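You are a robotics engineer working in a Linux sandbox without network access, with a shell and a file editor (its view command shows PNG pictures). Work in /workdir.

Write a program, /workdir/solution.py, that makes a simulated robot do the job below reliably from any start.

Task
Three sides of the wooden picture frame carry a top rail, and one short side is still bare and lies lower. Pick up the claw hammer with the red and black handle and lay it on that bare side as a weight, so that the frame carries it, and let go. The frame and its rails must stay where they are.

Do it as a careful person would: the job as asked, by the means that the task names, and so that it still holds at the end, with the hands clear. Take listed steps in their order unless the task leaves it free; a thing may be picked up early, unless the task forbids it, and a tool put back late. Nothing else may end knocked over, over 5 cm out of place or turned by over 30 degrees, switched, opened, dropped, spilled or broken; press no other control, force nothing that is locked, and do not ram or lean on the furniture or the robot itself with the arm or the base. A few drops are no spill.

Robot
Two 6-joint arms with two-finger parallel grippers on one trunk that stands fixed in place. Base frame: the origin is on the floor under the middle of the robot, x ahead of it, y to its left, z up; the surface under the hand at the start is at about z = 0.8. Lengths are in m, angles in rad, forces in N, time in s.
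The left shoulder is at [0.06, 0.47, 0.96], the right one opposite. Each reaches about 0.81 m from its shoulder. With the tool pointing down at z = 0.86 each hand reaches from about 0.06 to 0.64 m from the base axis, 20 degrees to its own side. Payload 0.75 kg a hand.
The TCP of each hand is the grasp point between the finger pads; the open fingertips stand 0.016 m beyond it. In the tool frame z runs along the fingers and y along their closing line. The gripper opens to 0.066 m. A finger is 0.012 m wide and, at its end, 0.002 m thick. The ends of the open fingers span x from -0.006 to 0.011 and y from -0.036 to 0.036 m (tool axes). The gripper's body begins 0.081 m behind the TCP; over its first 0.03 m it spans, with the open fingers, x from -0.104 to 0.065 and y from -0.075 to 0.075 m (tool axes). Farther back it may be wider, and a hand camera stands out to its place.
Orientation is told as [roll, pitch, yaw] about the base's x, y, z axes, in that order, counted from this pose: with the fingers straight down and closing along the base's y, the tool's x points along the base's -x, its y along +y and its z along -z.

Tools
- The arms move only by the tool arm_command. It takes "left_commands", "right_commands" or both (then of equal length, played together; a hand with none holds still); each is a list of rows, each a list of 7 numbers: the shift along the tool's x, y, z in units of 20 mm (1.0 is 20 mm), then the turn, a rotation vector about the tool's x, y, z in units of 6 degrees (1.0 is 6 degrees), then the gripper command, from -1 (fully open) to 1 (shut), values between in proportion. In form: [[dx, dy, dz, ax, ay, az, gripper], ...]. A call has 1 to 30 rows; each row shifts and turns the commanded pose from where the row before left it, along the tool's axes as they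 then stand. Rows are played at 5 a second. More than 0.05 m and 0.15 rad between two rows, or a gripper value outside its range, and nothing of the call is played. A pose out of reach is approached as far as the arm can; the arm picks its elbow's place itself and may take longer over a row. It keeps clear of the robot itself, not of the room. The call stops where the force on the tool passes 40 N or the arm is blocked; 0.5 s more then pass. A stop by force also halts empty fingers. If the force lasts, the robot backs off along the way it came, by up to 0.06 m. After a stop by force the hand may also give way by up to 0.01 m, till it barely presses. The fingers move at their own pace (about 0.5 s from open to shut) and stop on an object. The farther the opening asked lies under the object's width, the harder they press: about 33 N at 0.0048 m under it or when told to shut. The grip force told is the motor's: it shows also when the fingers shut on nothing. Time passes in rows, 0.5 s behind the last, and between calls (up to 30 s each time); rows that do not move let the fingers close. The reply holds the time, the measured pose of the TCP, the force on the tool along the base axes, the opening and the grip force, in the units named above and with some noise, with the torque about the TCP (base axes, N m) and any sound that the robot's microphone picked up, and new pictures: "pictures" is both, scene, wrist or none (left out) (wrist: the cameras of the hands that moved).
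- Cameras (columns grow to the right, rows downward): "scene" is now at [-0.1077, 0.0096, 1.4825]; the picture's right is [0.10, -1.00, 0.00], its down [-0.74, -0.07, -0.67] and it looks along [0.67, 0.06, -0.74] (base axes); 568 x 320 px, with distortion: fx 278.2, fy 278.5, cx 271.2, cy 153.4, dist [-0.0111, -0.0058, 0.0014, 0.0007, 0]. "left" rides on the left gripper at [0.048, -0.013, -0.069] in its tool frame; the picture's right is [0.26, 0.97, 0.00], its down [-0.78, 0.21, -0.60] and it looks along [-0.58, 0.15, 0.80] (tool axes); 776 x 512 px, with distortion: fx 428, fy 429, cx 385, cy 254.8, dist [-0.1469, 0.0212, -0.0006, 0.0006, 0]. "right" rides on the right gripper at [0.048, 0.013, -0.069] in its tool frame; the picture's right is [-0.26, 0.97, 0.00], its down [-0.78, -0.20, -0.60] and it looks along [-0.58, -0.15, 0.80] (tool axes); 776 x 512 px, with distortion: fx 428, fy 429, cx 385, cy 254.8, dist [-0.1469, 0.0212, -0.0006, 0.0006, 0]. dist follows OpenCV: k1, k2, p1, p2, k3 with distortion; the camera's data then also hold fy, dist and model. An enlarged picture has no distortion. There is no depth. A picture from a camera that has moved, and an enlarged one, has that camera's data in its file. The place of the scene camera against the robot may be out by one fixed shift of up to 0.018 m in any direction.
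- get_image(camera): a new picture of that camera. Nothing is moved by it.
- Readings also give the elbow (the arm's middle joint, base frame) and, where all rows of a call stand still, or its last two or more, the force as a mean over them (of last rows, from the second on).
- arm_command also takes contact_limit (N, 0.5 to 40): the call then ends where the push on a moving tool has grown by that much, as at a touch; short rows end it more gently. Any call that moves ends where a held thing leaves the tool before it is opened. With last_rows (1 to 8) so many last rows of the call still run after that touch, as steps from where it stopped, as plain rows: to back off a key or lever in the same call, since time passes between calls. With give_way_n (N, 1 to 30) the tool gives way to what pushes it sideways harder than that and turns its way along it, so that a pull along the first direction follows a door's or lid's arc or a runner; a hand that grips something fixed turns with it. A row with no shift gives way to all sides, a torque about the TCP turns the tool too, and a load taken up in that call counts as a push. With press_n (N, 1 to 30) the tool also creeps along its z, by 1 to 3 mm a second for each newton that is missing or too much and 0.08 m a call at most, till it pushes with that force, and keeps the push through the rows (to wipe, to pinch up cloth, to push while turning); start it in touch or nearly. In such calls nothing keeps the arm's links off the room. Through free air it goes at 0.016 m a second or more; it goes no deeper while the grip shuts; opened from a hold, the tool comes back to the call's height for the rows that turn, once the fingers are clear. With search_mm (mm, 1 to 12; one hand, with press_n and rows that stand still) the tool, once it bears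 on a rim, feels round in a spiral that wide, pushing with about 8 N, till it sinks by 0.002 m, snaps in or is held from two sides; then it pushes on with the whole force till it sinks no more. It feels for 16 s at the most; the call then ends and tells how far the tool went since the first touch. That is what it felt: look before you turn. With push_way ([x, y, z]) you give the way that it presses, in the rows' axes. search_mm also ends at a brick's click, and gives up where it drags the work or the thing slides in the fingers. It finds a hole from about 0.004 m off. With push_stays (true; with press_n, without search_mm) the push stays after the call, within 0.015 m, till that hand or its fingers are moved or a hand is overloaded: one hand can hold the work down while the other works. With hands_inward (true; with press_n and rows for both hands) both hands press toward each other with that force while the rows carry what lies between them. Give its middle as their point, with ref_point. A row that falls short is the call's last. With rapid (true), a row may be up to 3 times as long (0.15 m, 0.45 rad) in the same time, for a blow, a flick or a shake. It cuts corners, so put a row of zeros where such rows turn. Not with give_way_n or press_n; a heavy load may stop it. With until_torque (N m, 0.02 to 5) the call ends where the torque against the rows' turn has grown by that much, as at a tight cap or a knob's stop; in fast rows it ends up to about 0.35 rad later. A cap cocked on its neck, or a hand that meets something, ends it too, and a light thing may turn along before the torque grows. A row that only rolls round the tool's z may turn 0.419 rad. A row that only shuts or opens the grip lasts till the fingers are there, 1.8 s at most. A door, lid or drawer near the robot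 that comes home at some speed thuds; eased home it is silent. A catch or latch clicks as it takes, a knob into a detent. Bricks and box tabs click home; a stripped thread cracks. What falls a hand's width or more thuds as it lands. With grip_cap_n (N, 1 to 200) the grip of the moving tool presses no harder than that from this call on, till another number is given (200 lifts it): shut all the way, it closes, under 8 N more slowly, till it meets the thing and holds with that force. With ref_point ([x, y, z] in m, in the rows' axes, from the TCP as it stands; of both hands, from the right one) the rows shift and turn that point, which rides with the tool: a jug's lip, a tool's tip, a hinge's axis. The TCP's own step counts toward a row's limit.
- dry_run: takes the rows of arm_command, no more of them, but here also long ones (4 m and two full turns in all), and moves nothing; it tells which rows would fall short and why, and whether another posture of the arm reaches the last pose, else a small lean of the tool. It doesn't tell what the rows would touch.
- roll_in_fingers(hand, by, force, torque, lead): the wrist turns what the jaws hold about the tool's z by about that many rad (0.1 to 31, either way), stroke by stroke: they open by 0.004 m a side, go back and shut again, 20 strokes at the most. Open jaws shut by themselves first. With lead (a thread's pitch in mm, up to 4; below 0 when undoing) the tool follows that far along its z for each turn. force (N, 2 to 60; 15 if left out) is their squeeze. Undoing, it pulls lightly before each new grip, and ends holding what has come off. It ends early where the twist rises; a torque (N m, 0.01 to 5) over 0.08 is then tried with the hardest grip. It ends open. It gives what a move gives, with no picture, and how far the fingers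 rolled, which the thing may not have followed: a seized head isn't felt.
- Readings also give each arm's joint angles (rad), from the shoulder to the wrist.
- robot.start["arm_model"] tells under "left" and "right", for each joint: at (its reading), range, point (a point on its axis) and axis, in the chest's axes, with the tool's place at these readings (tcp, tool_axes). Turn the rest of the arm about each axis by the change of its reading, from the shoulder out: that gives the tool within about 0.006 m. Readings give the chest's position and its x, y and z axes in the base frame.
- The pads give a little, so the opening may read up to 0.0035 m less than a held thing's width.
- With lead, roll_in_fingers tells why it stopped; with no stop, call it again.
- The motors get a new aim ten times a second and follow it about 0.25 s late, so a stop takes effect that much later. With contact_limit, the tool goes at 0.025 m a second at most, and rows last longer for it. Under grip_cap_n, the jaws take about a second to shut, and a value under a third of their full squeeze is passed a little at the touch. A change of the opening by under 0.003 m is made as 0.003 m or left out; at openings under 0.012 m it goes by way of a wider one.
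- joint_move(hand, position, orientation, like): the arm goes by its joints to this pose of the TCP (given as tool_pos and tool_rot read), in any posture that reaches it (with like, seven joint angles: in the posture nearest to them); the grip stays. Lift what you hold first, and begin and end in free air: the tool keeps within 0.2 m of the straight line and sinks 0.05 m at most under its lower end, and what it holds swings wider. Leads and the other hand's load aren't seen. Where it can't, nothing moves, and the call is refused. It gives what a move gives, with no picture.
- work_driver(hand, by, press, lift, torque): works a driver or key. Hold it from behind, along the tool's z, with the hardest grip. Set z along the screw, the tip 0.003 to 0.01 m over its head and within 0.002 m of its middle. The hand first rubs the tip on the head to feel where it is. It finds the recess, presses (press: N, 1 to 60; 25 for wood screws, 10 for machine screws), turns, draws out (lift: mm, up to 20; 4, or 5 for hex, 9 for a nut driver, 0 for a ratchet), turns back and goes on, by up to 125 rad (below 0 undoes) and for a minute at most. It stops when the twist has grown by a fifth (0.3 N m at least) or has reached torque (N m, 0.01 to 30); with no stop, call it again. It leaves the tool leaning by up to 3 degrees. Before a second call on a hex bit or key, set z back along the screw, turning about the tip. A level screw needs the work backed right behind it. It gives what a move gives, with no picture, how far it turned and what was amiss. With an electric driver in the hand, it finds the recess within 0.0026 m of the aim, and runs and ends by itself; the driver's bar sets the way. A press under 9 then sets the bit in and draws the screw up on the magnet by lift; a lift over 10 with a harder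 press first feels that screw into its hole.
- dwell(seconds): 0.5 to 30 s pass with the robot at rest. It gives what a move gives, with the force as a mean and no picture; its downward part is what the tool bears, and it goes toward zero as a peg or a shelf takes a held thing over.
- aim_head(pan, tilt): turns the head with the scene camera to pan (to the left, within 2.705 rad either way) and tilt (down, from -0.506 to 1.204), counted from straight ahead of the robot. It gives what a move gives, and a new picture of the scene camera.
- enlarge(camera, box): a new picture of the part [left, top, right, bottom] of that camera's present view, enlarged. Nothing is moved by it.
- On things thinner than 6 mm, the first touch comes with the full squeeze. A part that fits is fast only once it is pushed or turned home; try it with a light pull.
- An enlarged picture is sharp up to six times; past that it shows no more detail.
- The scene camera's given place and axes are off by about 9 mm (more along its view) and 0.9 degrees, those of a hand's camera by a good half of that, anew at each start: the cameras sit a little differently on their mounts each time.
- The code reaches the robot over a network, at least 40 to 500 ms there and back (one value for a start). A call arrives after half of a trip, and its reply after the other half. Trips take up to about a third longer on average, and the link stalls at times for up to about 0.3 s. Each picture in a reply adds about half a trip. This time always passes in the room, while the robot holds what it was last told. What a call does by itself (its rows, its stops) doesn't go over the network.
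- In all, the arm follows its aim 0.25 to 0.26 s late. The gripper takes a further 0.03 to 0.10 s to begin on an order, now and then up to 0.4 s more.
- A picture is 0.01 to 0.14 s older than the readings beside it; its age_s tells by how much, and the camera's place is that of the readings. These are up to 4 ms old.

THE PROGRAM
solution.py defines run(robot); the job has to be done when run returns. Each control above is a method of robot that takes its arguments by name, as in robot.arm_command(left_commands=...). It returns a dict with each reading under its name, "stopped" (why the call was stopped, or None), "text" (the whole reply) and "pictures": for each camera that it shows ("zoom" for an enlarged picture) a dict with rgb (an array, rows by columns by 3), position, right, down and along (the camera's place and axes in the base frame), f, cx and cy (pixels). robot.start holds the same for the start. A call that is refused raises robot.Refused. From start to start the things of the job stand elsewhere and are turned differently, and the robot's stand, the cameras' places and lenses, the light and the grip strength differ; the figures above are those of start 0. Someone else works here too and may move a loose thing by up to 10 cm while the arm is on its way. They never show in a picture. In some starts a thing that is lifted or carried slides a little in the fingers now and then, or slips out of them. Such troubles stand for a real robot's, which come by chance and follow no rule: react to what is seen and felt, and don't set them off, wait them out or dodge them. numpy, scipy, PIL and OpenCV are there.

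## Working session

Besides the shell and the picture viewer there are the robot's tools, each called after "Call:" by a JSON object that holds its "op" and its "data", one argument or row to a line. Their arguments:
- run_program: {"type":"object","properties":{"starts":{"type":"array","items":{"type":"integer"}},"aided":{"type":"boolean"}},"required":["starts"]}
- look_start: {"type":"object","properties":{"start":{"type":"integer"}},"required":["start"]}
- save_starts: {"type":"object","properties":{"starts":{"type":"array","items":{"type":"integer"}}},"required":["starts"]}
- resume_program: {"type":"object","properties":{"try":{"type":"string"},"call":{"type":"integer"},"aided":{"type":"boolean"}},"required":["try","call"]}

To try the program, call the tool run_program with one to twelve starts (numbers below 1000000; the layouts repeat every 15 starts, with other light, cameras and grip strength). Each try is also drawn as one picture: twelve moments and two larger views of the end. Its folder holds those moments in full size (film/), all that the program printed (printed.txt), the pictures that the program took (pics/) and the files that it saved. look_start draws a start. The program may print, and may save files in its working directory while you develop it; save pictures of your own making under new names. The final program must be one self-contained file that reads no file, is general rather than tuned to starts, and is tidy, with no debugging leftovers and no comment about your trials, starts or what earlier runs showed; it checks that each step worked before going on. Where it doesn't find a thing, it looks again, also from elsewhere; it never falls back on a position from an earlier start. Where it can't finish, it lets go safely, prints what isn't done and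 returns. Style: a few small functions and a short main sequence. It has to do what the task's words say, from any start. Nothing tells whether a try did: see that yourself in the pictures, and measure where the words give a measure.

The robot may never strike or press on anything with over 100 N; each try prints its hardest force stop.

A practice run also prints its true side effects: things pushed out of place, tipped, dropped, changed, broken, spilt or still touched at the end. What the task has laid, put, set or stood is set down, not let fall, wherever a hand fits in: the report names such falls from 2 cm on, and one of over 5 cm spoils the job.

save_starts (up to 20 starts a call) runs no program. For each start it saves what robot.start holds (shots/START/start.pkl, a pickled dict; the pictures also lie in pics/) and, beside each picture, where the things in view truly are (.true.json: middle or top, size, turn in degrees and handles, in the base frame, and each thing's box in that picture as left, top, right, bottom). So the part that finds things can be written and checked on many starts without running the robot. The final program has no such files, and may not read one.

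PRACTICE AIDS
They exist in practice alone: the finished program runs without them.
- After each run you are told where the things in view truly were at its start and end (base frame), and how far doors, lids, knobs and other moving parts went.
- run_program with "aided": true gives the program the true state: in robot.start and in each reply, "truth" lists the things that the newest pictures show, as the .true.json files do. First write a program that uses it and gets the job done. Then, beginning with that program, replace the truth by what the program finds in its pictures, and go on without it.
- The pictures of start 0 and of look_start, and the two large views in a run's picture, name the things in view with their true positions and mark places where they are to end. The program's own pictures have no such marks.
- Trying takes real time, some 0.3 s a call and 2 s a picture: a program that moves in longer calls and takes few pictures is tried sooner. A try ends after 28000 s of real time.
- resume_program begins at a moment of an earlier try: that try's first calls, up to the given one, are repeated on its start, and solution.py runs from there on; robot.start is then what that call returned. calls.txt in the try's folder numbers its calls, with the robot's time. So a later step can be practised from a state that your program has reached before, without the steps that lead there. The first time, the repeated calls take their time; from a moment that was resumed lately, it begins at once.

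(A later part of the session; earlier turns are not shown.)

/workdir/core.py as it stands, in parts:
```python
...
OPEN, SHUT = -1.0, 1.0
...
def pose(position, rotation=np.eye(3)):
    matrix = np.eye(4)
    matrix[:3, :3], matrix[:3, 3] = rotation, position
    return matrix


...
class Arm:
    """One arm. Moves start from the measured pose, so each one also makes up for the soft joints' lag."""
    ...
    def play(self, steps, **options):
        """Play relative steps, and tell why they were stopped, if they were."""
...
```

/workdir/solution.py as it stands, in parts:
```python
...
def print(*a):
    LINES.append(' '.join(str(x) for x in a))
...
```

```bash
cd /workdir && grep -n "^plan" runs/007_start0/trace.txt | head -3 && awk '/^plan left/{c++} c==1' runs/007_start0/trace.txt | cut -c1-190 | head -48; echo ......; awk '/^plan/{c++} c==1' runs/007_start3/trace.txt | cut -c1-190 | head -40
```

```text
19:plan right facing -1 lean 0.10 to (328 -108 813 y88.0 p0.0) strain 0.450 0.472
115:plan left facing -1 lean 0.49 to (331 284 826 y76.1 p0.0) strain 0.552 0.450
153:plan left facing -1 lean 0.49 to (331 284 826 y76.1 p-0.0) strain 0.542 0.450
plan left facing -1 lean 0.49 to (331 284 826 y76.1 p0.0) strain 0.552 0.450
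   #60 t102 l 21r  p [338.7 -18.2 946.1] F [-14.9  26.9  -7.4] w66.0 g0 TRUE (333 -100 813 y87.0 p0.0) tilt 1 z[0.798, 0.828]  
      err [ 5.9  3.5 -1.9] [ 1.1 -0.   0.6] D 0.587
best_match (319 -117 813 y87.8 p0.0) 1.26
fit_outline hamme (319 -117 813 y87.8 p0.0) -> (322 -108 825 y87.1 p-3.0) {'shaft': 20, 'grip': 12, 'neck': 3, 'butt': 3}
   #62 t106 l 13r  p [ 321.2 -101.9  871.7] F [  9.  -15.9   1.8] w66.0 g0 TRUE (333 -100 813 y87.0 p0.0) tilt 1 z[0.798, 0.828]  
      err [ -1.2   0.5 -11.8] [ 1.2  0.1 -0.3] D 0.549
   #63 t107 l 2r  p [ 319.5 -101.8  870.7] F [ 14.4 -23.4  -3.2] w66.0 g0 TRUE (333 -100 813 y87.0 p0.0) tilt 1 z[0.798, 0.828]  
      err [ -2.9   0.6 -12.8] [ 1.   0.7 -0.4] D 0.548
   #64 t109 l 3r  p [ 320.5 -102.4  883.1] F [ 12.6 -25.5  -1.7] w66.0 g0 TRUE (333 -100 813 y87.0 p0.0) tilt 1 z[0.798, 0.828]  
      err [-1.9 -0.  -0.4] [-0.3  0.  -0. ] D 0.547
fit_outline hamme (322 -108 825 y87.1 p-3.0) -> (331 -104 827 y89.0 p-2.1) {'shaft': 17, 'grip': 12, 'collar': 3, 'butt': 3}
   #66 t111 l 4r  p [331.8 -99.1 886.1] F [-7.9 14.1 -4.4] w66.0 g0 TRUE (333 -100 813 y87.0 p0.0) tilt 1 z[0.798, 0.828]  
      err [ 0.4  0.  12.7] [-1.  -0.4  0.1] D 0.548
   #67 t113 l 5r  p [ 333.4 -100.5  872.1] F [-13.7  21.2   0.2] w66.0 g0 TRUE (333 -100 813 y87.0 p0.0) tilt 1 z[0.798, 0.828]  
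      err [ 2.  -1.4  9.7] [-0.7 -0.4  0.1] D 0.548
   #68 t115 l 5r  p [ 334.6 -101.3  857.3] F [0.  0.5 5.3] w66.0 g0 TRUE (333 -100 813 y87.0 p0.0) tilt 1 z[0.798, 0.828]  
      err [ 3.2 -2.2  4.9] [-0.5 -0.5  0.3] D 0.548
   #69 t118 l 14r CL p [ 334.8 -102.6  829.5] F [ 4.8 -5.8  1.5] w66.0 g0 TRUE (333 -100 813 y87.0 p0.0) tilt 1 z[0.798, 0.828] STOP stopped in row 14 (left hand): the force on the tool chan
   #70 t120 l 4r  p [ 335.2 -102.3  829.6] F [ 8.  -9.2  1.5] w23.6 g33 TRUE (332 -99 813 y87.0 p0.0) tilt 1 z[0.798, 0.828]  
fit_outline hamme (335 -104 827 y89.0 p-2.1) -> (334 -97 825 y89.1 p-3.2) {'shaft': 20, 'grip': 9, 'collar': 2, 'neck': 3}
   #72 t123 l 6r  p [329.8 -92.5 834.8] F [  3.4  -4.9 -20.1] w23.6 g33 TRUE (327 -89 816 y87.0 p0.0) tilt 2 z[0.798, 0.835]  
      err [ -5.4   9.8 -49.8] [ 4.3  2.1 -0.1] D 0.550
   #73 t125 l 6r  p [330.4 -93.3 837.4] F [ 3.7 -6.  -0.6] w23.6 g33 TRUE (328 -89 819 y87.0 p0.0) tilt 2 z[0.8, 0.838] STOP stopped in row 5 (left hand): the force on the tool passed its li
   #74 t127 l 20r CL p [331.  -93.8 830.7] F [-2.8  4.   0.1] w23.6 g33 TRUE (329 -90 814 y87.0 p0.0) tilt 1 z[0.798, 0.83] STOP stopped in row 6 (left hand): the force on the tool changed b
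   #75 t129 l 4r  p [330.7 -93.8 830.8] F [-3.7  5.8 -0.2] w36.4 g0 TRUE (329 -90 813 y87.0 p0.0) tilt 1 z[0.798, 0.828]  
   #76 t131 l 4r  p [330.2 -93.4 831.2] F [-7.4 12.2 -1.5] w65.6 g0 TRUE (329 -90 813 y87.0 p0.0) tilt 1 z[0.798, 0.828]  
   #77 t134 l 12r  p [329.7 -92.2 929. ] F [-1.6  0.8 -8.5] w65.6 g0 TRUE (329 -90 813 y87.0 p0.0) tilt 1 z[0.798, 0.828]  
Looking again: the left arm was stopped in row 5 (left hand): the force on the tool passed its limit at 40 N (the readings are from after the stop); the commanded pose is now the measured on
   #78 t140 l 24r  p [ 271.2  554.7 1115.6] F [ -8.   -4.3 -10.4] w65.6 g0 TRUE (329 -90 813 y87.0 p0.0) tilt 1 z[0.798, 0.828]  
      err [-8.7  5.  -4.2] [-3.6 -1.3  0.2] D 0.422
best_match (564 200 813 y-1.9 p-0.0) 0.64
fit_outline frame (273 210 813 y-1.9 p0.0) -> (279 213 813 y-1.9 p0.0) {'front': 9, 'near': 7, 'far': 9, 'left': 9, 'right': 9}
best_match (325 -95 813 y88.0 p0.0) 1.46
fit_outline hamme (325 -95 813 y88.0 p0.0) -> (326 -97 813 y87.8 p0.0) {'shaft': 20, 'grip': 7, 'collar': 3, 'neck': 3, 'butt': 3}
fit_outline hamme (326 -97 813 y87.8 p0.0) -> (326 -97 813 y88.0 p0.0) {'shaft': 19, 'grip': 6, 'collar': 3, 'neck': 3, 'butt': 2}
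fit_outline hamme (326 -97 813 y88.0 p0.0) -> (326 -97 813 y88.0 p0.0) {'shaft': 16, 'grip': 6, 'collar': 3, 'neck': 3, 'butt': 2}
survey frame (279 213 813 y-1.9 p0.0) true (281 217 813 y-2.0 p0.0) hammer (326 -97 813 y88.0 p0.0) TRUE (329 -90 813 y87.0 p0.0) tilt 1 z[0.798, 0.828]
......
plan right facing 1 lean 0.49 to (280 -62 813 y88.1 p-0.0) strain 0.540 0.450
   #9 t20 r 19r  p [ 471.2 -107.4  946.8] F [-18.2 -17.9  -4.8] w65.9 g0 TRUE (555 -104 813 y-5.0 p0.0) tilt 1 z[0.798, 0.828]  
      err [ 2.3 -1.9 -1.2] [-0.5  0.1  0.4] D 0.574
best_match (574 -93 813 y-1.0 p-0.0) 1.02
fit_outline hamme (574 -93 813 y-1.0 p0.0) -> (560 -91 821 y-3.0 p-1.8) {'shaft': 20, 'neck': 3}
   #11 t24 r 11r  p [554.5 -92.2 878.6] F [-11.6 -12.    3.3] w65.9 g0 TRUE (555 -104 813 y-5.0 p0.0) tilt 1 z[0.798, 0.828]  
      err [-0.9 -1.2 -1.4] [-0.5  0.6 -0.3] D 0.569
fit_outline hamme (560 -91 821 y-3.0 p-1.8) -> (551 -97 820 y-3.4 p-0.9) {'shaft': 7, 'neck': 3}
   #13 t25 r 4r  p [544.7 -98.4 842.2] F [21.3 19.4 -4.7] w65.9 g0 TRUE (555 -104 813 y-5.0 p0.0) tilt 1 z[0.798, 0.828]  
      err [ -1.4  -1.8 -25. ] [-1.4  1.5  0.1] D 0.555
   #14 t27 r 4r  p [544.9 -96.3 856.7] F [21.2 19.6 -3.7] w65.9 g0 TRUE (555 -104 813 y-5.0 p0.0) tilt 1 z[0.798, 0.828]  
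      err [-1.2  0.3  0.5] [ 0.  -0.2 -0.4] D 0.552
   #15 t28 r 3r  p [546.3 -93.8 855.8] F [11.2 11.6 -0.5] w65.9 g0 TRUE (555 -104 813 y-5.0 p0.0) tilt 1 z[0.798, 0.828]  
      err [0.2 2.8 9.6] [ 0.8 -0.8  0.3] D 0.550
   #16 t32 r 16r CL p [550.3 -91.  827.8] F [1.9 2.3 6.1] w65.9 g0 TRUE (555 -104 813 y-5.0 p0.0) tilt 1 z[0.798, 0.828]  
   #17 t33 r 4r  p [551.2 -91.9 826.8] F [ 1.3 -0.9  5.5] w23.8 g33 TRUE (557 -99 813 y-5.0 p0.0) tilt 1 z[0.798, 0.828]  
fit_outline hamme (551 -92 820 y-3.4 p-0.9) -> (547 -93 821 y-1.7 p1.5) {'shaft': 11, 'neck': 3}
   #19 t35 r 6r  p [542.3 -98.3 833.4] F [  2.4  -0.3 -15.9] w23.4 g32 TRUE (547 -105 821 y-6.0 p0.0) tilt 2 z[0.803, 0.84]  
      err [ -8.9  -6.4 -48.4] [-2.9  3.6 -0.4] D 0.551
   #20 t37 r 6r  p [544.  -96.2 838.4] F [-0.4 -0.7 -2.5] w23.4 g33 TRUE (548 -104 826 y-6.0 p0.0) tilt 2 z[0.809, 0.843] STOP stopped in row 6 (right hand): the force on the tool passed its
   #21 t39 r 20r CL p [544.3 -96.  826.5] F [ -9.9 -10.1  -1.5] w23.8 g33 TRUE (549 -103 813 y-6.0 p0.0) tilt 1 z[0.798, 0.828] STOP stopped in row 8 (right hand): the force on the tool chan
   #22 t41 r 4r  p [544.  -95.9 826.4] F [-3.1 -2.2 -0.7] w36.7 g0 TRUE (549 -103 813 y-6.0 p0.0) tilt 1 z[0.798, 0.828]  
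   #23 t43 r 4r  p [543.8 -95.8 826.3] F [-2.7 -2.  -0.7] w65.5 g0 TRUE (549 -103 813 y-6.0 p0.0) tilt 1 z[0.798, 0.828]  
   #24 t46 r 13r  p [543.6 -96.3 928.7] F [ 1.6 -0.4 -8. ] w65.5 g0 TRUE (549 -103 813 y-6.0 p0.0) tilt 1 z[0.798, 0.828]  
Looking again: the right arm was stopped in row 6 (right hand): the force on the tool passed its limit at 40 N (the readings are from after the stop); the commanded pose is now the measured 
   #25 t50 r 20r  p [ 276.6 -558.9 1116.2] F [ 3.8  0.3 -7.3] w65.5 g0 TRUE (549 -103 813 y-6.0 p0.0) tilt 1 z[0.798, 0.828]  
      err [-3.5 -9.1 -3.6] [ 3.  -1.3  0.3] D 0.426
best_match (516 248 813 y-1.9 p-0.0) 0.63
fit_outline frame (225 258 813 y-1.9 p0.0) -> (230 259 813 y-2.0 p0.0) {'front': 9, 'near': 7, 'far': 9, 'left': 9, 'right': 9}
best_match (555 -110 813 y-4.0 p0.0) 1.17
fit_outline hamme (555 -110 813 y-4.0 p0.0) -> (546 -113 813 y-5.7 p0.0) {'shaft': 20, 'grip': 12, 'collar': 3, 'neck': 3, 'butt': 2}
fit_outline hamme (546 -113 813 y-5.7 p0.0) -> (547 -113 813 y-5.8 p-0.0) {'shaft': 20, 'grip': 12, 'collar': 3, 'neck': 3, 'butt': 2}
fit_outline hamme (547 -113 813 y-5.8 p0.0) -> (547 -113 813 y-5.8 p-0.0) {'shaft': 20, 'grip': 12, 'collar': 3, 'neck': 3, 'butt': 2}
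survey frame (230 259 813 y-2.0 p0.0) true (231 267 813 y-2.0 p0.0) hammer (547 -113 813 y-5.8 p-0.0) TRUE (549 -103 813 y-6.0 p0.0) tilt 1 z[0.798, 0.828]
```

```bash
cd /workdir && awk '/^plan left/{c++} c>=1 && c<=2' runs/007_start3/trace.txt | grep -v "^      err" | cut -c1-190 | head -70
```

```text
plan left facing -1 lean 0.49 to (283 330 826 y76.0 p-0.0) strain 0.486 0.450
   #183 t314 l 20r  p [286.5  32.1 944.8] F [-8.8 17.  -4.6] w65.9 g0 TRUE (282 -46 813 y87.0 p0.0) tilt 1 z[0.798, 0.828]  
best_match (280 -47 813 y91.3 p0.0) 1.32
fit_outline hamme (280 -47 813 y91.3 p0.0) -> (283 -39 818 y91.1 p0.3) {'shaft': 20, 'grip': 12, 'neck': 3, 'butt': 3}
   #185 t317 l 12r  p [281.7 -37.5 881.1] F [ 2.8 -3.8  5.5] w65.9 g0 TRUE (282 -46 813 y87.0 p0.0) tilt 1 z[0.798, 0.828]  
fit_outline hamme (283 -39 818 y91.1 p0.3) -> (280 -37 819 y91.5 p0.9) {'shaft': 16, 'grip': 12, 'collar': 3, 'butt': 3}
   #187 t319 l 4r  p [281.6 -32.6 866. ] F [ 2.8 -3.3  5.3] w65.9 g0 TRUE (282 -46 813 y87.0 p0.0) tilt 1 z[0.798, 0.828]  
   #188 t320 l 3r  p [281.2 -33.1 855.4] F [ 1.8 -2.7  4.9] w65.9 g0 TRUE (282 -46 813 y87.0 p0.0) tilt 1 z[0.798, 0.828]  
   #189 t322 l 3r  p [279.  -32.2 842.9] F [ 2.2 -3.9  5.2] w65.9 g0 TRUE (282 -46 813 y87.0 p0.0) tilt 1 z[0.798, 0.828]  
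   #190 t324 l 12r CL p [279.5 -32.6 820.5] F [-1.4  2.3 -2.1] w65.9 g0 TRUE (282 -46 813 y87.0 p0.0) tilt 1 z[0.798, 0.828] STOP stopped in row 12 (left hand): the force on the tool changed
   #191 t326 l 4r  p [280.6 -29.3 819.7] F [0.3 3.5 0.6] w23.8 g32 TRUE (275 -44 813 y87.0 p0.0) tilt 1 z[0.798, 0.828]  
fit_outline hamme (281 -37 819 y91.5 p0.9) -> (276 -34 816 y92.7 p-0.9) {'shaft': 19, 'grip': 6, 'collar': 3, 'neck': 3, 'butt': 2}
   #193 t328 l 4r  p [275.2 -25.9 829.5] F [ 10.4 -19.2 -13.9] w23.8 g33 TRUE (269 -40 822 y87.0 p0.0) tilt 1 z[0.806, 0.838]  
   #194 t330 l 4r  p [279.5 -28.9 852.7] F [ 10.6 -19.  -12.3] w23.4 g33 TRUE (273 -44 846 y87.0 p0.0) tilt 1 z[0.829, 0.862]  
fit_outline hamme (275 -34 850 y92.5 p-5.3) -> (275 -31 850 y91.8 p0.1) {'shaft': 19, 'collar': 3, 'neck': 3}
watch hammer (275 -30 868 y91.8 p5.6) sight [ -0.3  -4.2   2.9 -30.7] TRUE (273 -44 845 y87.0 p0.0) tilt 1 z[0.829, 0.862]
   #196 t331 l 4r  p [280.1   3.2 855.1] F [ 10.8 -17.3 -13.3] w23.4 g33 TRUE (272 -12 850 y86.0 p0.0) tilt 2 z[0.832, 0.868]  
   #197 t333 l 5r  p [285.4  40.8 869.6] F [-2.6  3.7 -2.3] w0.0 g25 TRUE (275 -1 827 y85.0 p0.0) tilt 5 z[0.798, 0.855] STOP stopped in row 5 (left hand): the held thing left the tool; the 
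   #198 t335 l 4r  p [288.4  40.5 871.1] F [ 1.4  0.5 -0.1] w35.9 g0 TRUE (263 1 827 y88.0 p0.0) tilt 5 z[0.798, 0.855]  
   #199 t336 l 4r  p [288.4  40.1 872. ] F [-2.   2.8  0.9] w65.5 g0 TRUE (254 1 827 y90.0 p0.0) tilt 5 z[0.798, 0.855]  
   #200 t339 l 8r  p [284.9  42.1 933.8] F [-1.   1.3 -9.1] w65.9 g0 TRUE (254 1 827 y90.0 p0.0) tilt 5 z[0.798, 0.855]  
Looking again: the hammer slipped out of the fingers.
   #201 t343 l 20r  p [ 275.2  552.3 1116.6] F [ -7.8  -4.7 -11.9] w65.9 g0 TRUE (254 1 827 y90.0 p0.0) tilt 5 z[0.798, 0.855]  
best_match (516 248 813 y-2.0 p-0.0) 0.61
fit_outline frame (225 258 813 y-2.0 p0.0) -> (231 259 813 y-2.0 p0.0) {'front': 9, 'near': 7, 'far': 9, 'left': 9, 'right': 9}
best_match (265 -10 813 y88.0 p0.0) 1.31
fit_outline hamme (265 -10 835 y88.0 p4.9) -> (252 -10 835 y89.9 p4.9) {'shaft': 20, 'grip': 9, 'collar': 3, 'neck': 3, 'butt': 3}
fit_outline hamme (252 -10 835 y89.9 p4.9) -> (251 -10 835 y90.0 p4.9) {'shaft': 20, 'grip': 7, 'collar': 3, 'neck': 3, 'butt': 2}
fit_outline hamme (251 -10 835 y90.0 p4.9) -> (252 -10 835 y90.0 p4.9) {'shaft': 20, 'grip': 6, 'collar': 3, 'neck': 3, 'butt': 1}
survey frame (231 259 813 y-2.0 p0.0) true (231 267 813 y-2.0 p0.0) hammer (252 -10 835 y90.0 p4.9) TRUE (254 1 827 y90.0 p0.0) tilt 5 z[0.798, 0.855]
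plan left facing -1 lean 0.49 to (283 330 826 y76.0 p0.0) strain 0.450 0.450
   #205 t350 l 18r  p [254.5  67.3 971.5] F [-7.3 16.3 -5.3] w65.9 g0 TRUE (254 1 827 y90.0 p0.0) tilt 5 z[0.798, 0.855]  
best_match (257 -0 835 y92.0 p0.0) 1.30
fit_outline hamme (257 -0 836 y92.0 p5.0) -> (254 7 839 y94.1 p5.2) {'shaft': 20, 'grip': 12, 'neck': 3, 'butt': 3}
   #207 t353 l 12r  p [253.8   9.2 897.6] F [ 3.8 -6.8  3.5] w65.9 g0 TRUE (254 1 827 y90.0 p0.0) tilt 5 z[0.798, 0.855]  
fit_outline hamme (254 7 839 y94.1 p5.2) -> (251 6 839 y94.5 p5.7) {'shaft': 18, 'grip': 12, 'collar': 3, 'butt': 3}
   #209 t355 l 4r  p [252.6   9.7 890.9] F [ 2.5 -2.7  6. ] w65.9 g0 TRUE (254 1 827 y90.0 p0.0) tilt 5 z[0.798, 0.855]  
   #210 t356 l 4r  p [250.1  10.5 875.7] F [ 2.2 -3.9  5.6] w65.9 g0 TRUE (254 1 827 y90.0 p0.0) tilt 5 z[0.798, 0.855]  
   #211 t358 l 3r  p [250.    9.8 864.9] F [ 1.6 -3.5  5.6] w65.9 g0 TRUE (254 1 827 y90.0 p0.0) tilt 5 z[0.798, 0.855]  
   #212 t361 l 13r CL p [250.8   9.5 828.9] F [ 0.6 -2.4  7.1] w65.9 g0 TRUE (254 1 827 y90.0 p0.0) tilt 5 z[0.798, 0.855]  
   #213 t364 l 13r  p [248.6  13.5 926.5] F [ 0.1  1.9 -9.6] w65.9 g0 TRUE (252 3 827 y88.0 p0.0) tilt 5 z[0.798, 0.855]  
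Looking again: the fingers didn't come down astride the shaft.
   #214 t369 l 21r  p [ 275.8  554.1 1116.6] F [ -7.9  -5.  -11.3] w65.9 g0 TRUE (252 3 827 y88.0 p0.0) tilt 5 z[0.798, 0.855]  
best_match (516 248 813 y-2.0 p-0.0) 0.61
fit_outline frame (225 258 813 y-2.0 p0.0) -> (230 259 813 y-1.9 p-0.0) {'front': 9, 'near': 8, 'far': 9, 'left': 9, 'right': 9}
best_match (265 -5 813 y84.0 p0.0) 1.30
fit_outline hamme (265 -5 836 y84.0 p5.0) -> (249 -8 835 y88.1 p5.0) {'shaft': 20, 'grip': 10, 'collar': 3, 'neck': 3, 'butt': 3}
fit_outline hamme (249 -8 835 y88.1 p4.9) -> (249 -8 835 y88.1 p4.9) {'shaft': 20, 'grip': 8, 'collar': 3, 'neck': 3, 'butt': 3}
fit_outline hamme (249 -8 835 y88.1 p4.9) -> (249 -8 835 y88.2 p4.9) {'shaft': 20, 'grip': 7, 'collar': 2, 'neck': 3, 'butt': 2}
survey frame (230 259 813 y-1.9 p-0.0) true (231 267 813 y-2.0 p0.0) hammer (249 -8 835 y88.2 p4.9) TRUE (252 3 827 y88.0 p0.0) tilt 5 z[0.798, 0.855]
```

```bash
cd /workdir && echo START3; awk '/^plan/{c++} c>=4 && c<=8' runs/007_start3/trace.txt | grep -A7 "w2[0-9].[0-9] g3" | grep -v "fit_outline\|watch" | awk '/^plan|w2[0-9]\.|err/' | sed 's/STOP stopped in/STOP/' | cut -c1-150 | head -75; echo START0; grep "^survey" runs/007_start0/trace.txt | cut -c1-170
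```

```text
START3
   #75 t141 r 4r  p [526.6 -98.4 827.4] F [-4.6 -5.   4.9] w23.8 g33 TRUE (532 -107 813 y-5.0 p0.0) tilt 1 z[0.798, 0.828]  
   #77 t144 r 6r  p [ 517.4 -105.9  831.8] F [  5.1   4.7 -19.9] w23.4 g34 TRUE (521 -115 819 y-5.0 p0.0) tilt 2 z[0.8, 0.837]  
      err [ -9.2  -7.5 -50.6] [-3.3  3.8  0.1] D 0.528
   #78 t145 r 6r  p [ 517.8 -105.7  833.7] F [-5.9 -6.2 -2.7] w23.4 g33 TRUE (522 -114 821 y-5.0 p0.0) tilt 2 z[0.803, 0.839] STOP row 5 (right hand):
   #79 t147 r 18r CL p [ 517.4 -105.9  827.6] F [-7.7 -7.8 -2.1] w23.4 g33 TRUE (522 -114 813 y-5.0 p0.0) tilt 1 z[0.798, 0.828] STOP row 5 (right han
      err [-3.5 -6.  -4. ] [ 2.8 -1.3  0. ] D 0.425
   #95 t177 r 4r  p [ 517.  -104.   834.9] F [-0.4 -0.6  6.4] w23.4 g33 TRUE (522 -112 813 y-5.0 p0.0) tilt 1 z[0.798, 0.828]  
   #97 t179 r 6r  p [ 506.9 -112.6  837.1] F [  4.5   5.2 -20.2] w23.0 g33 TRUE (510 -121 814 y-5.0 p0.0) tilt 2 z[0.797, 0.831]  
      err [-10.1  -8.6 -52.8] [-3.4  3.9 -0.1] D 0.518
   #98 t181 r 6r  p [ 509.3 -110.   842.6] F [-4.7 -5.2 -2.5] w23.0 g33 TRUE (513 -119 818 y-5.0 p0.0) tilt 2 z[0.798, 0.838] STOP row 5 (right hand):
   #99 t182 r 21r CL p [ 508.7 -110.   835.5] F [1.7 2.1 0. ] w23.0 g33 TRUE (512 -119 813 y-5.0 p0.0) tilt 1 z[0.798, 0.828] STOP row 5 (right hand):
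      err [-2.3 -6.5 -1.4] [ 2.7 -1.2  0.1] D 0.428
   #115 t212 r 4r  p [ 506.8 -107.2  831.6] F [ 0.9 -0.6  6.3] w23.4 g33 TRUE (513 -116 813 y-5.0 p0.0) tilt 1 z[0.798, 0.828]  
   #117 t214 r 6r  p [ 497.6 -115.1  835.7] F [  5.5   5.1 -19.8] w23.4 g33 TRUE (502 -123 818 y-4.0 p0.0) tilt 2 z[0.801, 0.836]  
      err [ -9.2  -7.9 -50.9] [-3.5  3.8 -0.1] D 0.510
   #118 t216 r 6r  p [ 497.  -113.5  837.3] F [-1.5 -0.8 -4. ] w23.4 g33 TRUE (502 -122 821 y-4.0 p0.0) tilt 2 z[0.803, 0.839] STOP row 4 (right hand)
   #119 t218 r 20r CL p [ 497.7 -112.7  831.2] F [-5.3 -4.9 -2.2] w23.4 g33 TRUE (503 -121 813 y-4.0 p0.0) tilt 1 z[0.798, 0.828] STOP row 6 (right ha
      err [-3.1 -5.5 -2.5] [ 2.7 -1.2 -0.1] D 0.426
   #144 t265 r 4r  p [ 496.8 -109.3  829. ] F [0.3 0.7 6.1] w23.8 g33 TRUE (504 -118 813 y-4.0 p0.0) tilt 1 z[0.798, 0.828]  
   #146 t267 r 6r  p [ 488.7 -116.5  842.5] F [  5.7   4.4 -16.1] w23.8 g33 TRUE (494 -125 827 y-4.0 p0.0) tilt 1 z[0.811, 0.843]  
      err [ -8.1  -7.2 -41.5] [-2.9  3.1 -0.3] D 0.500
   #147 t268 r 5r  p [ 495.3 -109.1  883.2] F [  1.6   0.2 -16.5] w23.8 g33 TRUE (501 -117 863 y-4.0 p0.0) tilt 3 z[0.84, 0.886]  
      err [-1.5  0.2 -0.8] [0.1 0.1 0.3] D 0.502
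   #149 t271 r 6r  p [484.  -96.6 887. ] F [ 17.   19.4 -10.7] w23.8 g33 TRUE (489 -104 871 y6.0 p0.0) tilt 2 z[0.853, 0.889]  
      err [1.9 1.1 2.7] [ 0.1 -0.4 -0.1] D 0.502
   #150 t272 r 5r  p [465.1 -87.2 884.8] F [ 16.7  18.5 -11.4] w23.8 g33 TRUE (469 -94 869 y16.0 p0.0) tilt 3 z[0.85, 0.889]  
      err [ 0.9 -0.8  0.5] [ 0.  -0.3 -0.3] D 0.489
   #152 t274 r 5r  p [445.8 -76.1 884.2] F [ 15.4  16.6 -11.9] w23.8 g33 TRUE (450 -83 870 y26.0 p0.0) tilt 4 z[0.847, 0.893]  
      err [ 1.2 -0.3  0.2] [0.  0.1 0. ] D 0.481
   #153 t276 r 5r  p [420.6 -66.8 885.5] F [ 14.4  16.6 -11. ] w23.8 g33 TRUE (424 -73 871 y36.0 p0.0) tilt 4 z[0.848, 0.894]  
      err [-0.8  0.   1.5] [-0.5 -0.4 -0.1] D 0.470
   #155 t278 r 5r  p [397.1 -60.1 883.6] F [ 14.7  16.9 -11.3] w23.8 g33 TRUE (401 -66 869 y46.0 p0.0) tilt 5 z[0.846, 0.892]  
      err [ 0.7 -0.8 -0. ] [ 0.4 -0.1  0.1] D 0.456
   #156 t279 r 5r  p [369.4 -54.  885.3] F [ 13.9  16.4 -11.1] w23.8 g33 TRUE (372 -59 871 y56.0 p0.0) tilt 5 z[0.847, 0.895]  
      err [0.4 0.3 1.7] [0.1 0.  0.1] D 0.446
   #158 t281 r 5r  p [341.3 -51.  883.3] F [ 12.6  16.4 -12.7] w23.8 g34 TRUE (344 -57 871 y66.0 p0.0) tilt 5 z[0.845, 0.897]  
      err [ 0.7 -0.5 -0.3] [ 0.  -0.4  0.1] D 0.438
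   #159 t283 r 5r  p [310.5 -50.2 885.3] F [ 10.8  15.6 -13.4] w23.8 g34 TRUE (312 -56 867 y76.0 p0.0) tilt 8 z[0.844, 0.89]  
      err [0.2 0.5 1.7] [-0.1 -0.5  0.1] D 0.427
   #161 t285 r 6r  p [280.6 -53.2 886.1] F [ 10.4  15.5 -13.3] w23.8 g33 TRUE (282 -59 873 y86.0 p0.0) tilt 9 z[0.843, 0.902]  
      err [0.9 0.5 0.2] [-0.1  0.  -0. ] D 0.423
   #164 t286 r 2r  p [278.6 -45.2 892.9] F [ -2.6  -5.7 -10.1] w23.8 g33 TRUE (278 -51 878 y87.0 p0.0) tilt 9 z[0.851, 0.906]  
      err [-2.6 -2.   7.3] [ 0.5 -0.4  0.2] D 0.428
   #165 t288 r 2r  p [280.9 -41.1 896.6] F [-10.3 -15.   -6.1] w23.8 g33 TRUE (281 -47 881 y87.0 p0.0) tilt 8 z[0.855, 0.906]  
      err [-0.3  2.1 11. ] [ 1.2 -0.7  0.3] D 0.431
   #166 t288 r 2r  p [280.7 -42.1 886.8] F [-10.5 -13.9  -5.3] w23.8 g32 TRUE (282 -48 873 y86.0 p0.0) tilt 9 z[0.844, 0.902]  
      err [-0.5  1.1  1.2] [0.2 0.  0.2] D 0.431
   #169 t290 r 4r  p [282.7 -41.4 864.7] F [0.7 2.3 1.5] w23.8 g33 TRUE (284 -47 850 y86.0 p0.0) tilt 9 z[0.822, 0.878]  
      err [2.  1.7 3.6] [ 0.2 -0.1 -0.1] D 0.427
   #170 t292 r 2r  p [281.6 -43.3 860.9] F [0.5 0.9 1.1] w23.8 g33 TRUE (283 -49 847 y86.0 p0.0) tilt 9 z[0.818, 0.875]  
      err [ 0.9 -0.2 -0.2] [ 0.3 -0.1 -0.2] D 0.424
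   #173 t293 r 2r  p [281.8 -43.2 851.7] F [1.6 1.4 1. ] w23.8 g33 TRUE (283 -49 838 y86.0 p0.0) tilt 9 z[0.809, 0.867]  
      err [0.5 0.2 0.7] [-0.2 -0.  -0.2] D 0.423
   #174 t296 r 17r CL p [282.5 -40.3 830.6] F [-2.9 -1.3 -2.1] w23.8 g33 TRUE (282 -46 813 y87.0 p0.0) tilt 1 z[0.798, 0.828] STOP row 11 (right hand)
      err [-7.7 -3.  -3.2] [ 3.  -0.8 -0.3] D 0.424
START0
survey frame (300 217 813 y-2.0 p-0.0) true (281 217 813 y-2.0 p0.0) hammer (319 -290 813 y-143.4 p0.0) TRUE (301 -288 813 y-144.0 p0.0) tilt 0 z[0.798, 0.828]
survey frame (279 213 813 y-1.9 p0.0) true (281 217 813 y-2.0 p0.0) hammer (329 -107 813 y87.8 p0.0) TRUE (333 -100 813 y87.0 p0.0) tilt 1 z[0.798, 0.828]
survey frame (279 213 813 y-1.9 p0.0) true (281 217 813 y-2.0 p0.0) hammer (326 -97 813 y88.0 p0.0) TRUE (329 -90 813 y87.0 p0.0) tilt 1 z[0.798, 0.828]
survey frame (279 213 813 y-2.0 p0.0) true (281 217 813 y-2.0 p0.0) hammer (319 -87 813 y87.7 p0.0) TRUE (322 -79 813 y87.0 p0.0) tilt 1 z[0.798, 0.828]
survey frame (279 215 813 y-2.2 p0.0) true (281 220 813 y-3.0 p0.0) hammer (308 -85 813 y86.8 p0.0) TRUE (311 -78 813 y86.0 p0.0) tilt 1 z[0.798, 0.828]
survey frame (279 216 813 y-2.3 p0.0) true (281 221 813 y-3.0 p0.0) hammer (298 -84 813 y85.8 p0.0) TRUE (302 -77 813 y85.0 p0.0) tilt 1 z[0.798, 0.828]
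survey frame (279 219 813 y-2.5 p0.0) true (281 223 813 y-3.0 p0.0) hammer (290 -82 813 y85.0 p0.0) TRUE (294 -75 813 y84.0 p0.0) tilt 1 z[0.798, 0.828]
survey frame (279 220 813 y-2.6 p0.0) true (281 224 813 y-3.0 p0.0) hammer (280 -80 813 y84.3 p0.0) TRUE (282 -73 813 y84.0 p0.0) tilt 1 z[0.798, 0.828]
survey frame (281 226 813 y-3.2 p0.0) true (283 230 813 y-4.0 p0.0) hammer (331 286 826 y75.8 p0.0) TRUE (337 290 826 y75.0 p0.0) tilt 1 z[0.811, 0.841]
```

```bash
cd /workdir && cat > exp5.py <<'E'

np.set_printoptions(precision=1, suppress=True, linewidth=220)
def run(robot):
    robot.start.setdefault('arm_model', {'right': {'point': [0, [0.06, -0.47, 0]]}})
    arm = Arm(robot, 'right'); arm.grip = SHUT
    R0 = arm.tool.copy(); last = {}
    real = robot.arm_command
    class P:
        def arm_command(self, **k):
            r = real(**k)
            print(len(k['right_commands']), np.array(r['right_tool_pos']) * 1000, 'q', (np.array(r['right_joint angles'])[[1, 3, 5]] * 1000), 'F', np.array(r['right_contact_force']), 'T', r['right_torque'], (r['stopped'] or '')[:90])
            return r
    arm.robot = P()
    def rel(v, n=1):
        return arm.play([pose(R0[:3, :3].T @ np.array(v) / n)] * n)
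    for i in range(12): rel([0, 0, 0.01])
    print('inward')
    for i in range(4): rel([-0.006, -0.005, 0])
    print('outward')
    for i in range(4): rel([0.006, 0.005, 0])
    print('down'); rel([0, 0, -0.02], 4); rel([0, 0, -0.02], 4); rel([0, 0, -0.02], 4)
    print('up slow'); rel([0, 0, 0.03], 8); rel([0, 0, 0.04], 10)
    print('inward fast'); rel([-0.036, -0.03, 0], 4)
    print('outward'); rel([0.036, 0.03, 0], 8)
    print('down'); rel([0, 0, -0.06], 8)
    print('up fast'); rel([0, 0, 0.06], 5)
E
cat core.py exp5.py > solution.py
```

```text
(no output)
```

Call:
{"op": "resume_program", "data": {
  "try": "007_start3",
  "call": 17
}}

```text
start 3: the program ran to its end; ended at 67 s after 29 calls; force stops 2, the hardest at 40 N; side effects: hammer is still touched; picture: runs/008_start3/film.png
truly, at the start (base frame, m): claw hammer middle [0.461, -0.092, 0.813], turned -5.0 degrees; frame front side top [0.271, 0.266, 0.813], turned -92.0 degrees; picture frame middle [0.526, 0.255, 0.806], turned -90.0 degrees; long mitred rail middle [0.513, 0.065, 0.819], turned -2.0 degrees; long mitred rail middle [0.538, 0.443, 0.819], turned 177.0 degrees
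truly, at the end (base frame, m): claw hammer middle [0.449, -0.091, 0.827], turned -6.0 degrees; frame front side top [0.271, 0.266, 0.813], turned -92.0 degrees; long mitred rail middle [0.513, 0.065, 0.819], turned -2.0 degrees; pencil middle [0.723, -0.25, 0.804], turned -90.0 degrees; front paper clamp middle [0.581, -0.41, 0.819], turned to -0.0 degrees (shut 0.0, open 70.0); knotty offcut middle [0.27, 0.605, 0.806], turned -89.0 degrees; belt sander plug middle [0.343, 0.708, 0.812], turned 162.0 degrees; picture frame middle [0.526, 0.255, 0.806], turned -90.0 degrees; sheet sander middle [0.525, -0.52, 0.883], turned 52.0 degrees; long mitred rail middle [0.538, 0.443, 0.819], turned 177.0 degrees; short mitred rail middle [0.781, 0.244, 0.832], turned -90.0 degrees; belt sander cord middle [0.46, 0.781, 0.809]; sheet sander switch middle [0.531, -0.513, 0.969], slid to 0.0 (shut 0.0, open 0.01)
truly, parts that move: rear paper clamp turns from 0 (shut) to 70 (open) degrees: -0 at the start, -0 to -0 on the way, -0 at the end; front paper clamp turns from 0 (shut) to 70 (open) degrees: -0 at the start, -0 to -0 on the way, -0 at the end; sheet sander switch slides from 0 (shut) to 10 (open) mm: 0 at the start, 0 to 0 on the way, 0 at the end
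 -12.6] T [0.3, -0.37, 0.18] 
1 [541.8 -98.1 830.9] q [ 855. 1059.  962.] F [  0.1  -1.1 -15.7] T [0.24, -0.34, 0.17] 
1 [540.6 -99.3 832.6] q [ 855. 1052.  981.] F [  4.5   4.9 -18.2] T [0.2, -0.37, 0.18] 
1 [539.9 -99.8 836.2] q [ 853. 1040. 1004.] F [  9.9   8.6 -21. ] T [0.32, -0.37, 0.17] 
1 [541.3 -98.7 843.6] q [ 852. 1016. 1028.] F [ 10.5  10.3 -21.5] T [0.27, -0.4, 0.2] 
1 [541.6 -98.5 849.9] q [ 852.  995. 1056.] F [ 12.7  12.1 -22.3] T [0.24, -0.37, 0.14] 
1 [541.9 -98.2 855.9] q [ 850.  976. 1080.] F [ 17.7  15.8 -22.7] T [0.27, -0.39, 0.12] 
1 [542.3 -97.6 862.7] q [ 848.  955. 1105.] F [ 18.4  17.2 -23.8] T [0.25, -0.37, 0.11] 
1 [543.4 -96.8 871.8] q [ 846.  925. 1134.] F [ 19.6  18.1 -23.2] T [0.25, -0.43, 0.14] 
inward
1 [539.5 -98.9 863.8] q [ 848.  948. 1127.] F [-16.8 -16.   -7.7] T [0.23, -0.37, 0.14] stopped in row 1 (right hand): the force on the tool passed its limit at 40 N (the reading
1 [ 532.4 -105.   847.4] q [ 850.  995. 1112.] F [19.6 19.  -8. ] T [-0.19, 0.3, -0.13] 
1 [ 524.5 -112.3  828.7] q [ 850. 1054. 1084.] F [-11.7 -13.1  -4.3] T [0.15, -0.2, 0.14] stopped in row 1 (right hand): the force on the tool passed its limit at 40 N (the reading
1 [ 521.  -114.9  827.1] q [ 836. 1089. 1065.] F [19.4 18.2 -2.5] T [-0.05, 0.28, -0.14] 
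outward
1 [ 523.5 -112.   832. ] q [ 841. 1061. 1082.] F [-18.9 -18.7  -5. ] T [0.28, -0.39, 0.14] 
1 [ 529.2 -106.5  829.2] q [ 880.  997. 1108.] F [-19.8 -20.1  -4.4] T [0.21, -0.37, 0.17] 
1 [ 535.2 -101.   827.6] q [ 920.  927. 1138.] F [-20.5 -20.6  -4.8] T [0.28, -0.39, 0.12] 
1 [541.2 -95.5 827.6] q [ 956.  853. 1168.] F [-22.2 -21.4  -3.8] T [0.25, -0.37, 0.14] 
down
4 [543.7 -94.3 826.4] q [ 951.  871. 1134.] F [10.9 13.1 14.2] T [-0.5, 0.53, -0.28] 
4 [545.1 -94.2 822.1] q [ 939.  913. 1082.] F [ 6.8  8.  20.5] T [-0.45, 0.43, -0.26] 
4 [546.9 -92.8 821. ] q [ 930.  941. 1040.] F [ 4.9  9.7 33.3] T [-0.46, 0.67, -0.13] 
up slow
8 [546.2 -93.8 821.7] q [ 942.  908. 1079.] F [-11.6 -12.1   7. ] T [0.54, -0.5, 0.14] 
10 [543.1 -96.3 833.3] q [ 962.  820. 1201.] F [-23.  -20.3  -6.5] T [0.25, -0.39, 0.17] 
inward fast
4 [ 507.8 -128.7  822. ] q [ 799. 1171. 1061.] F [ 21.   18.6 -12.1] T [-0.17, 0.25, -0.16] 
outward
8 [543.  -95.8 835.2] q [ 960.  817. 1203.] F [-24.3 -21.   -5.7] T [0.22, -0.42, 0.13] 
down
8 [544.3 -93.8 821. ] q [ 932.  935. 1059.] F [ 4.6  9.5 28. ] T [-0.55, 0.74, -0.19] 
up fast
5 [542.4 -96.  834.6] q [ 958.  824. 1201.] F [-22.1 -21.2  -5. ] T [0.21, -0.41, 0.13]
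```

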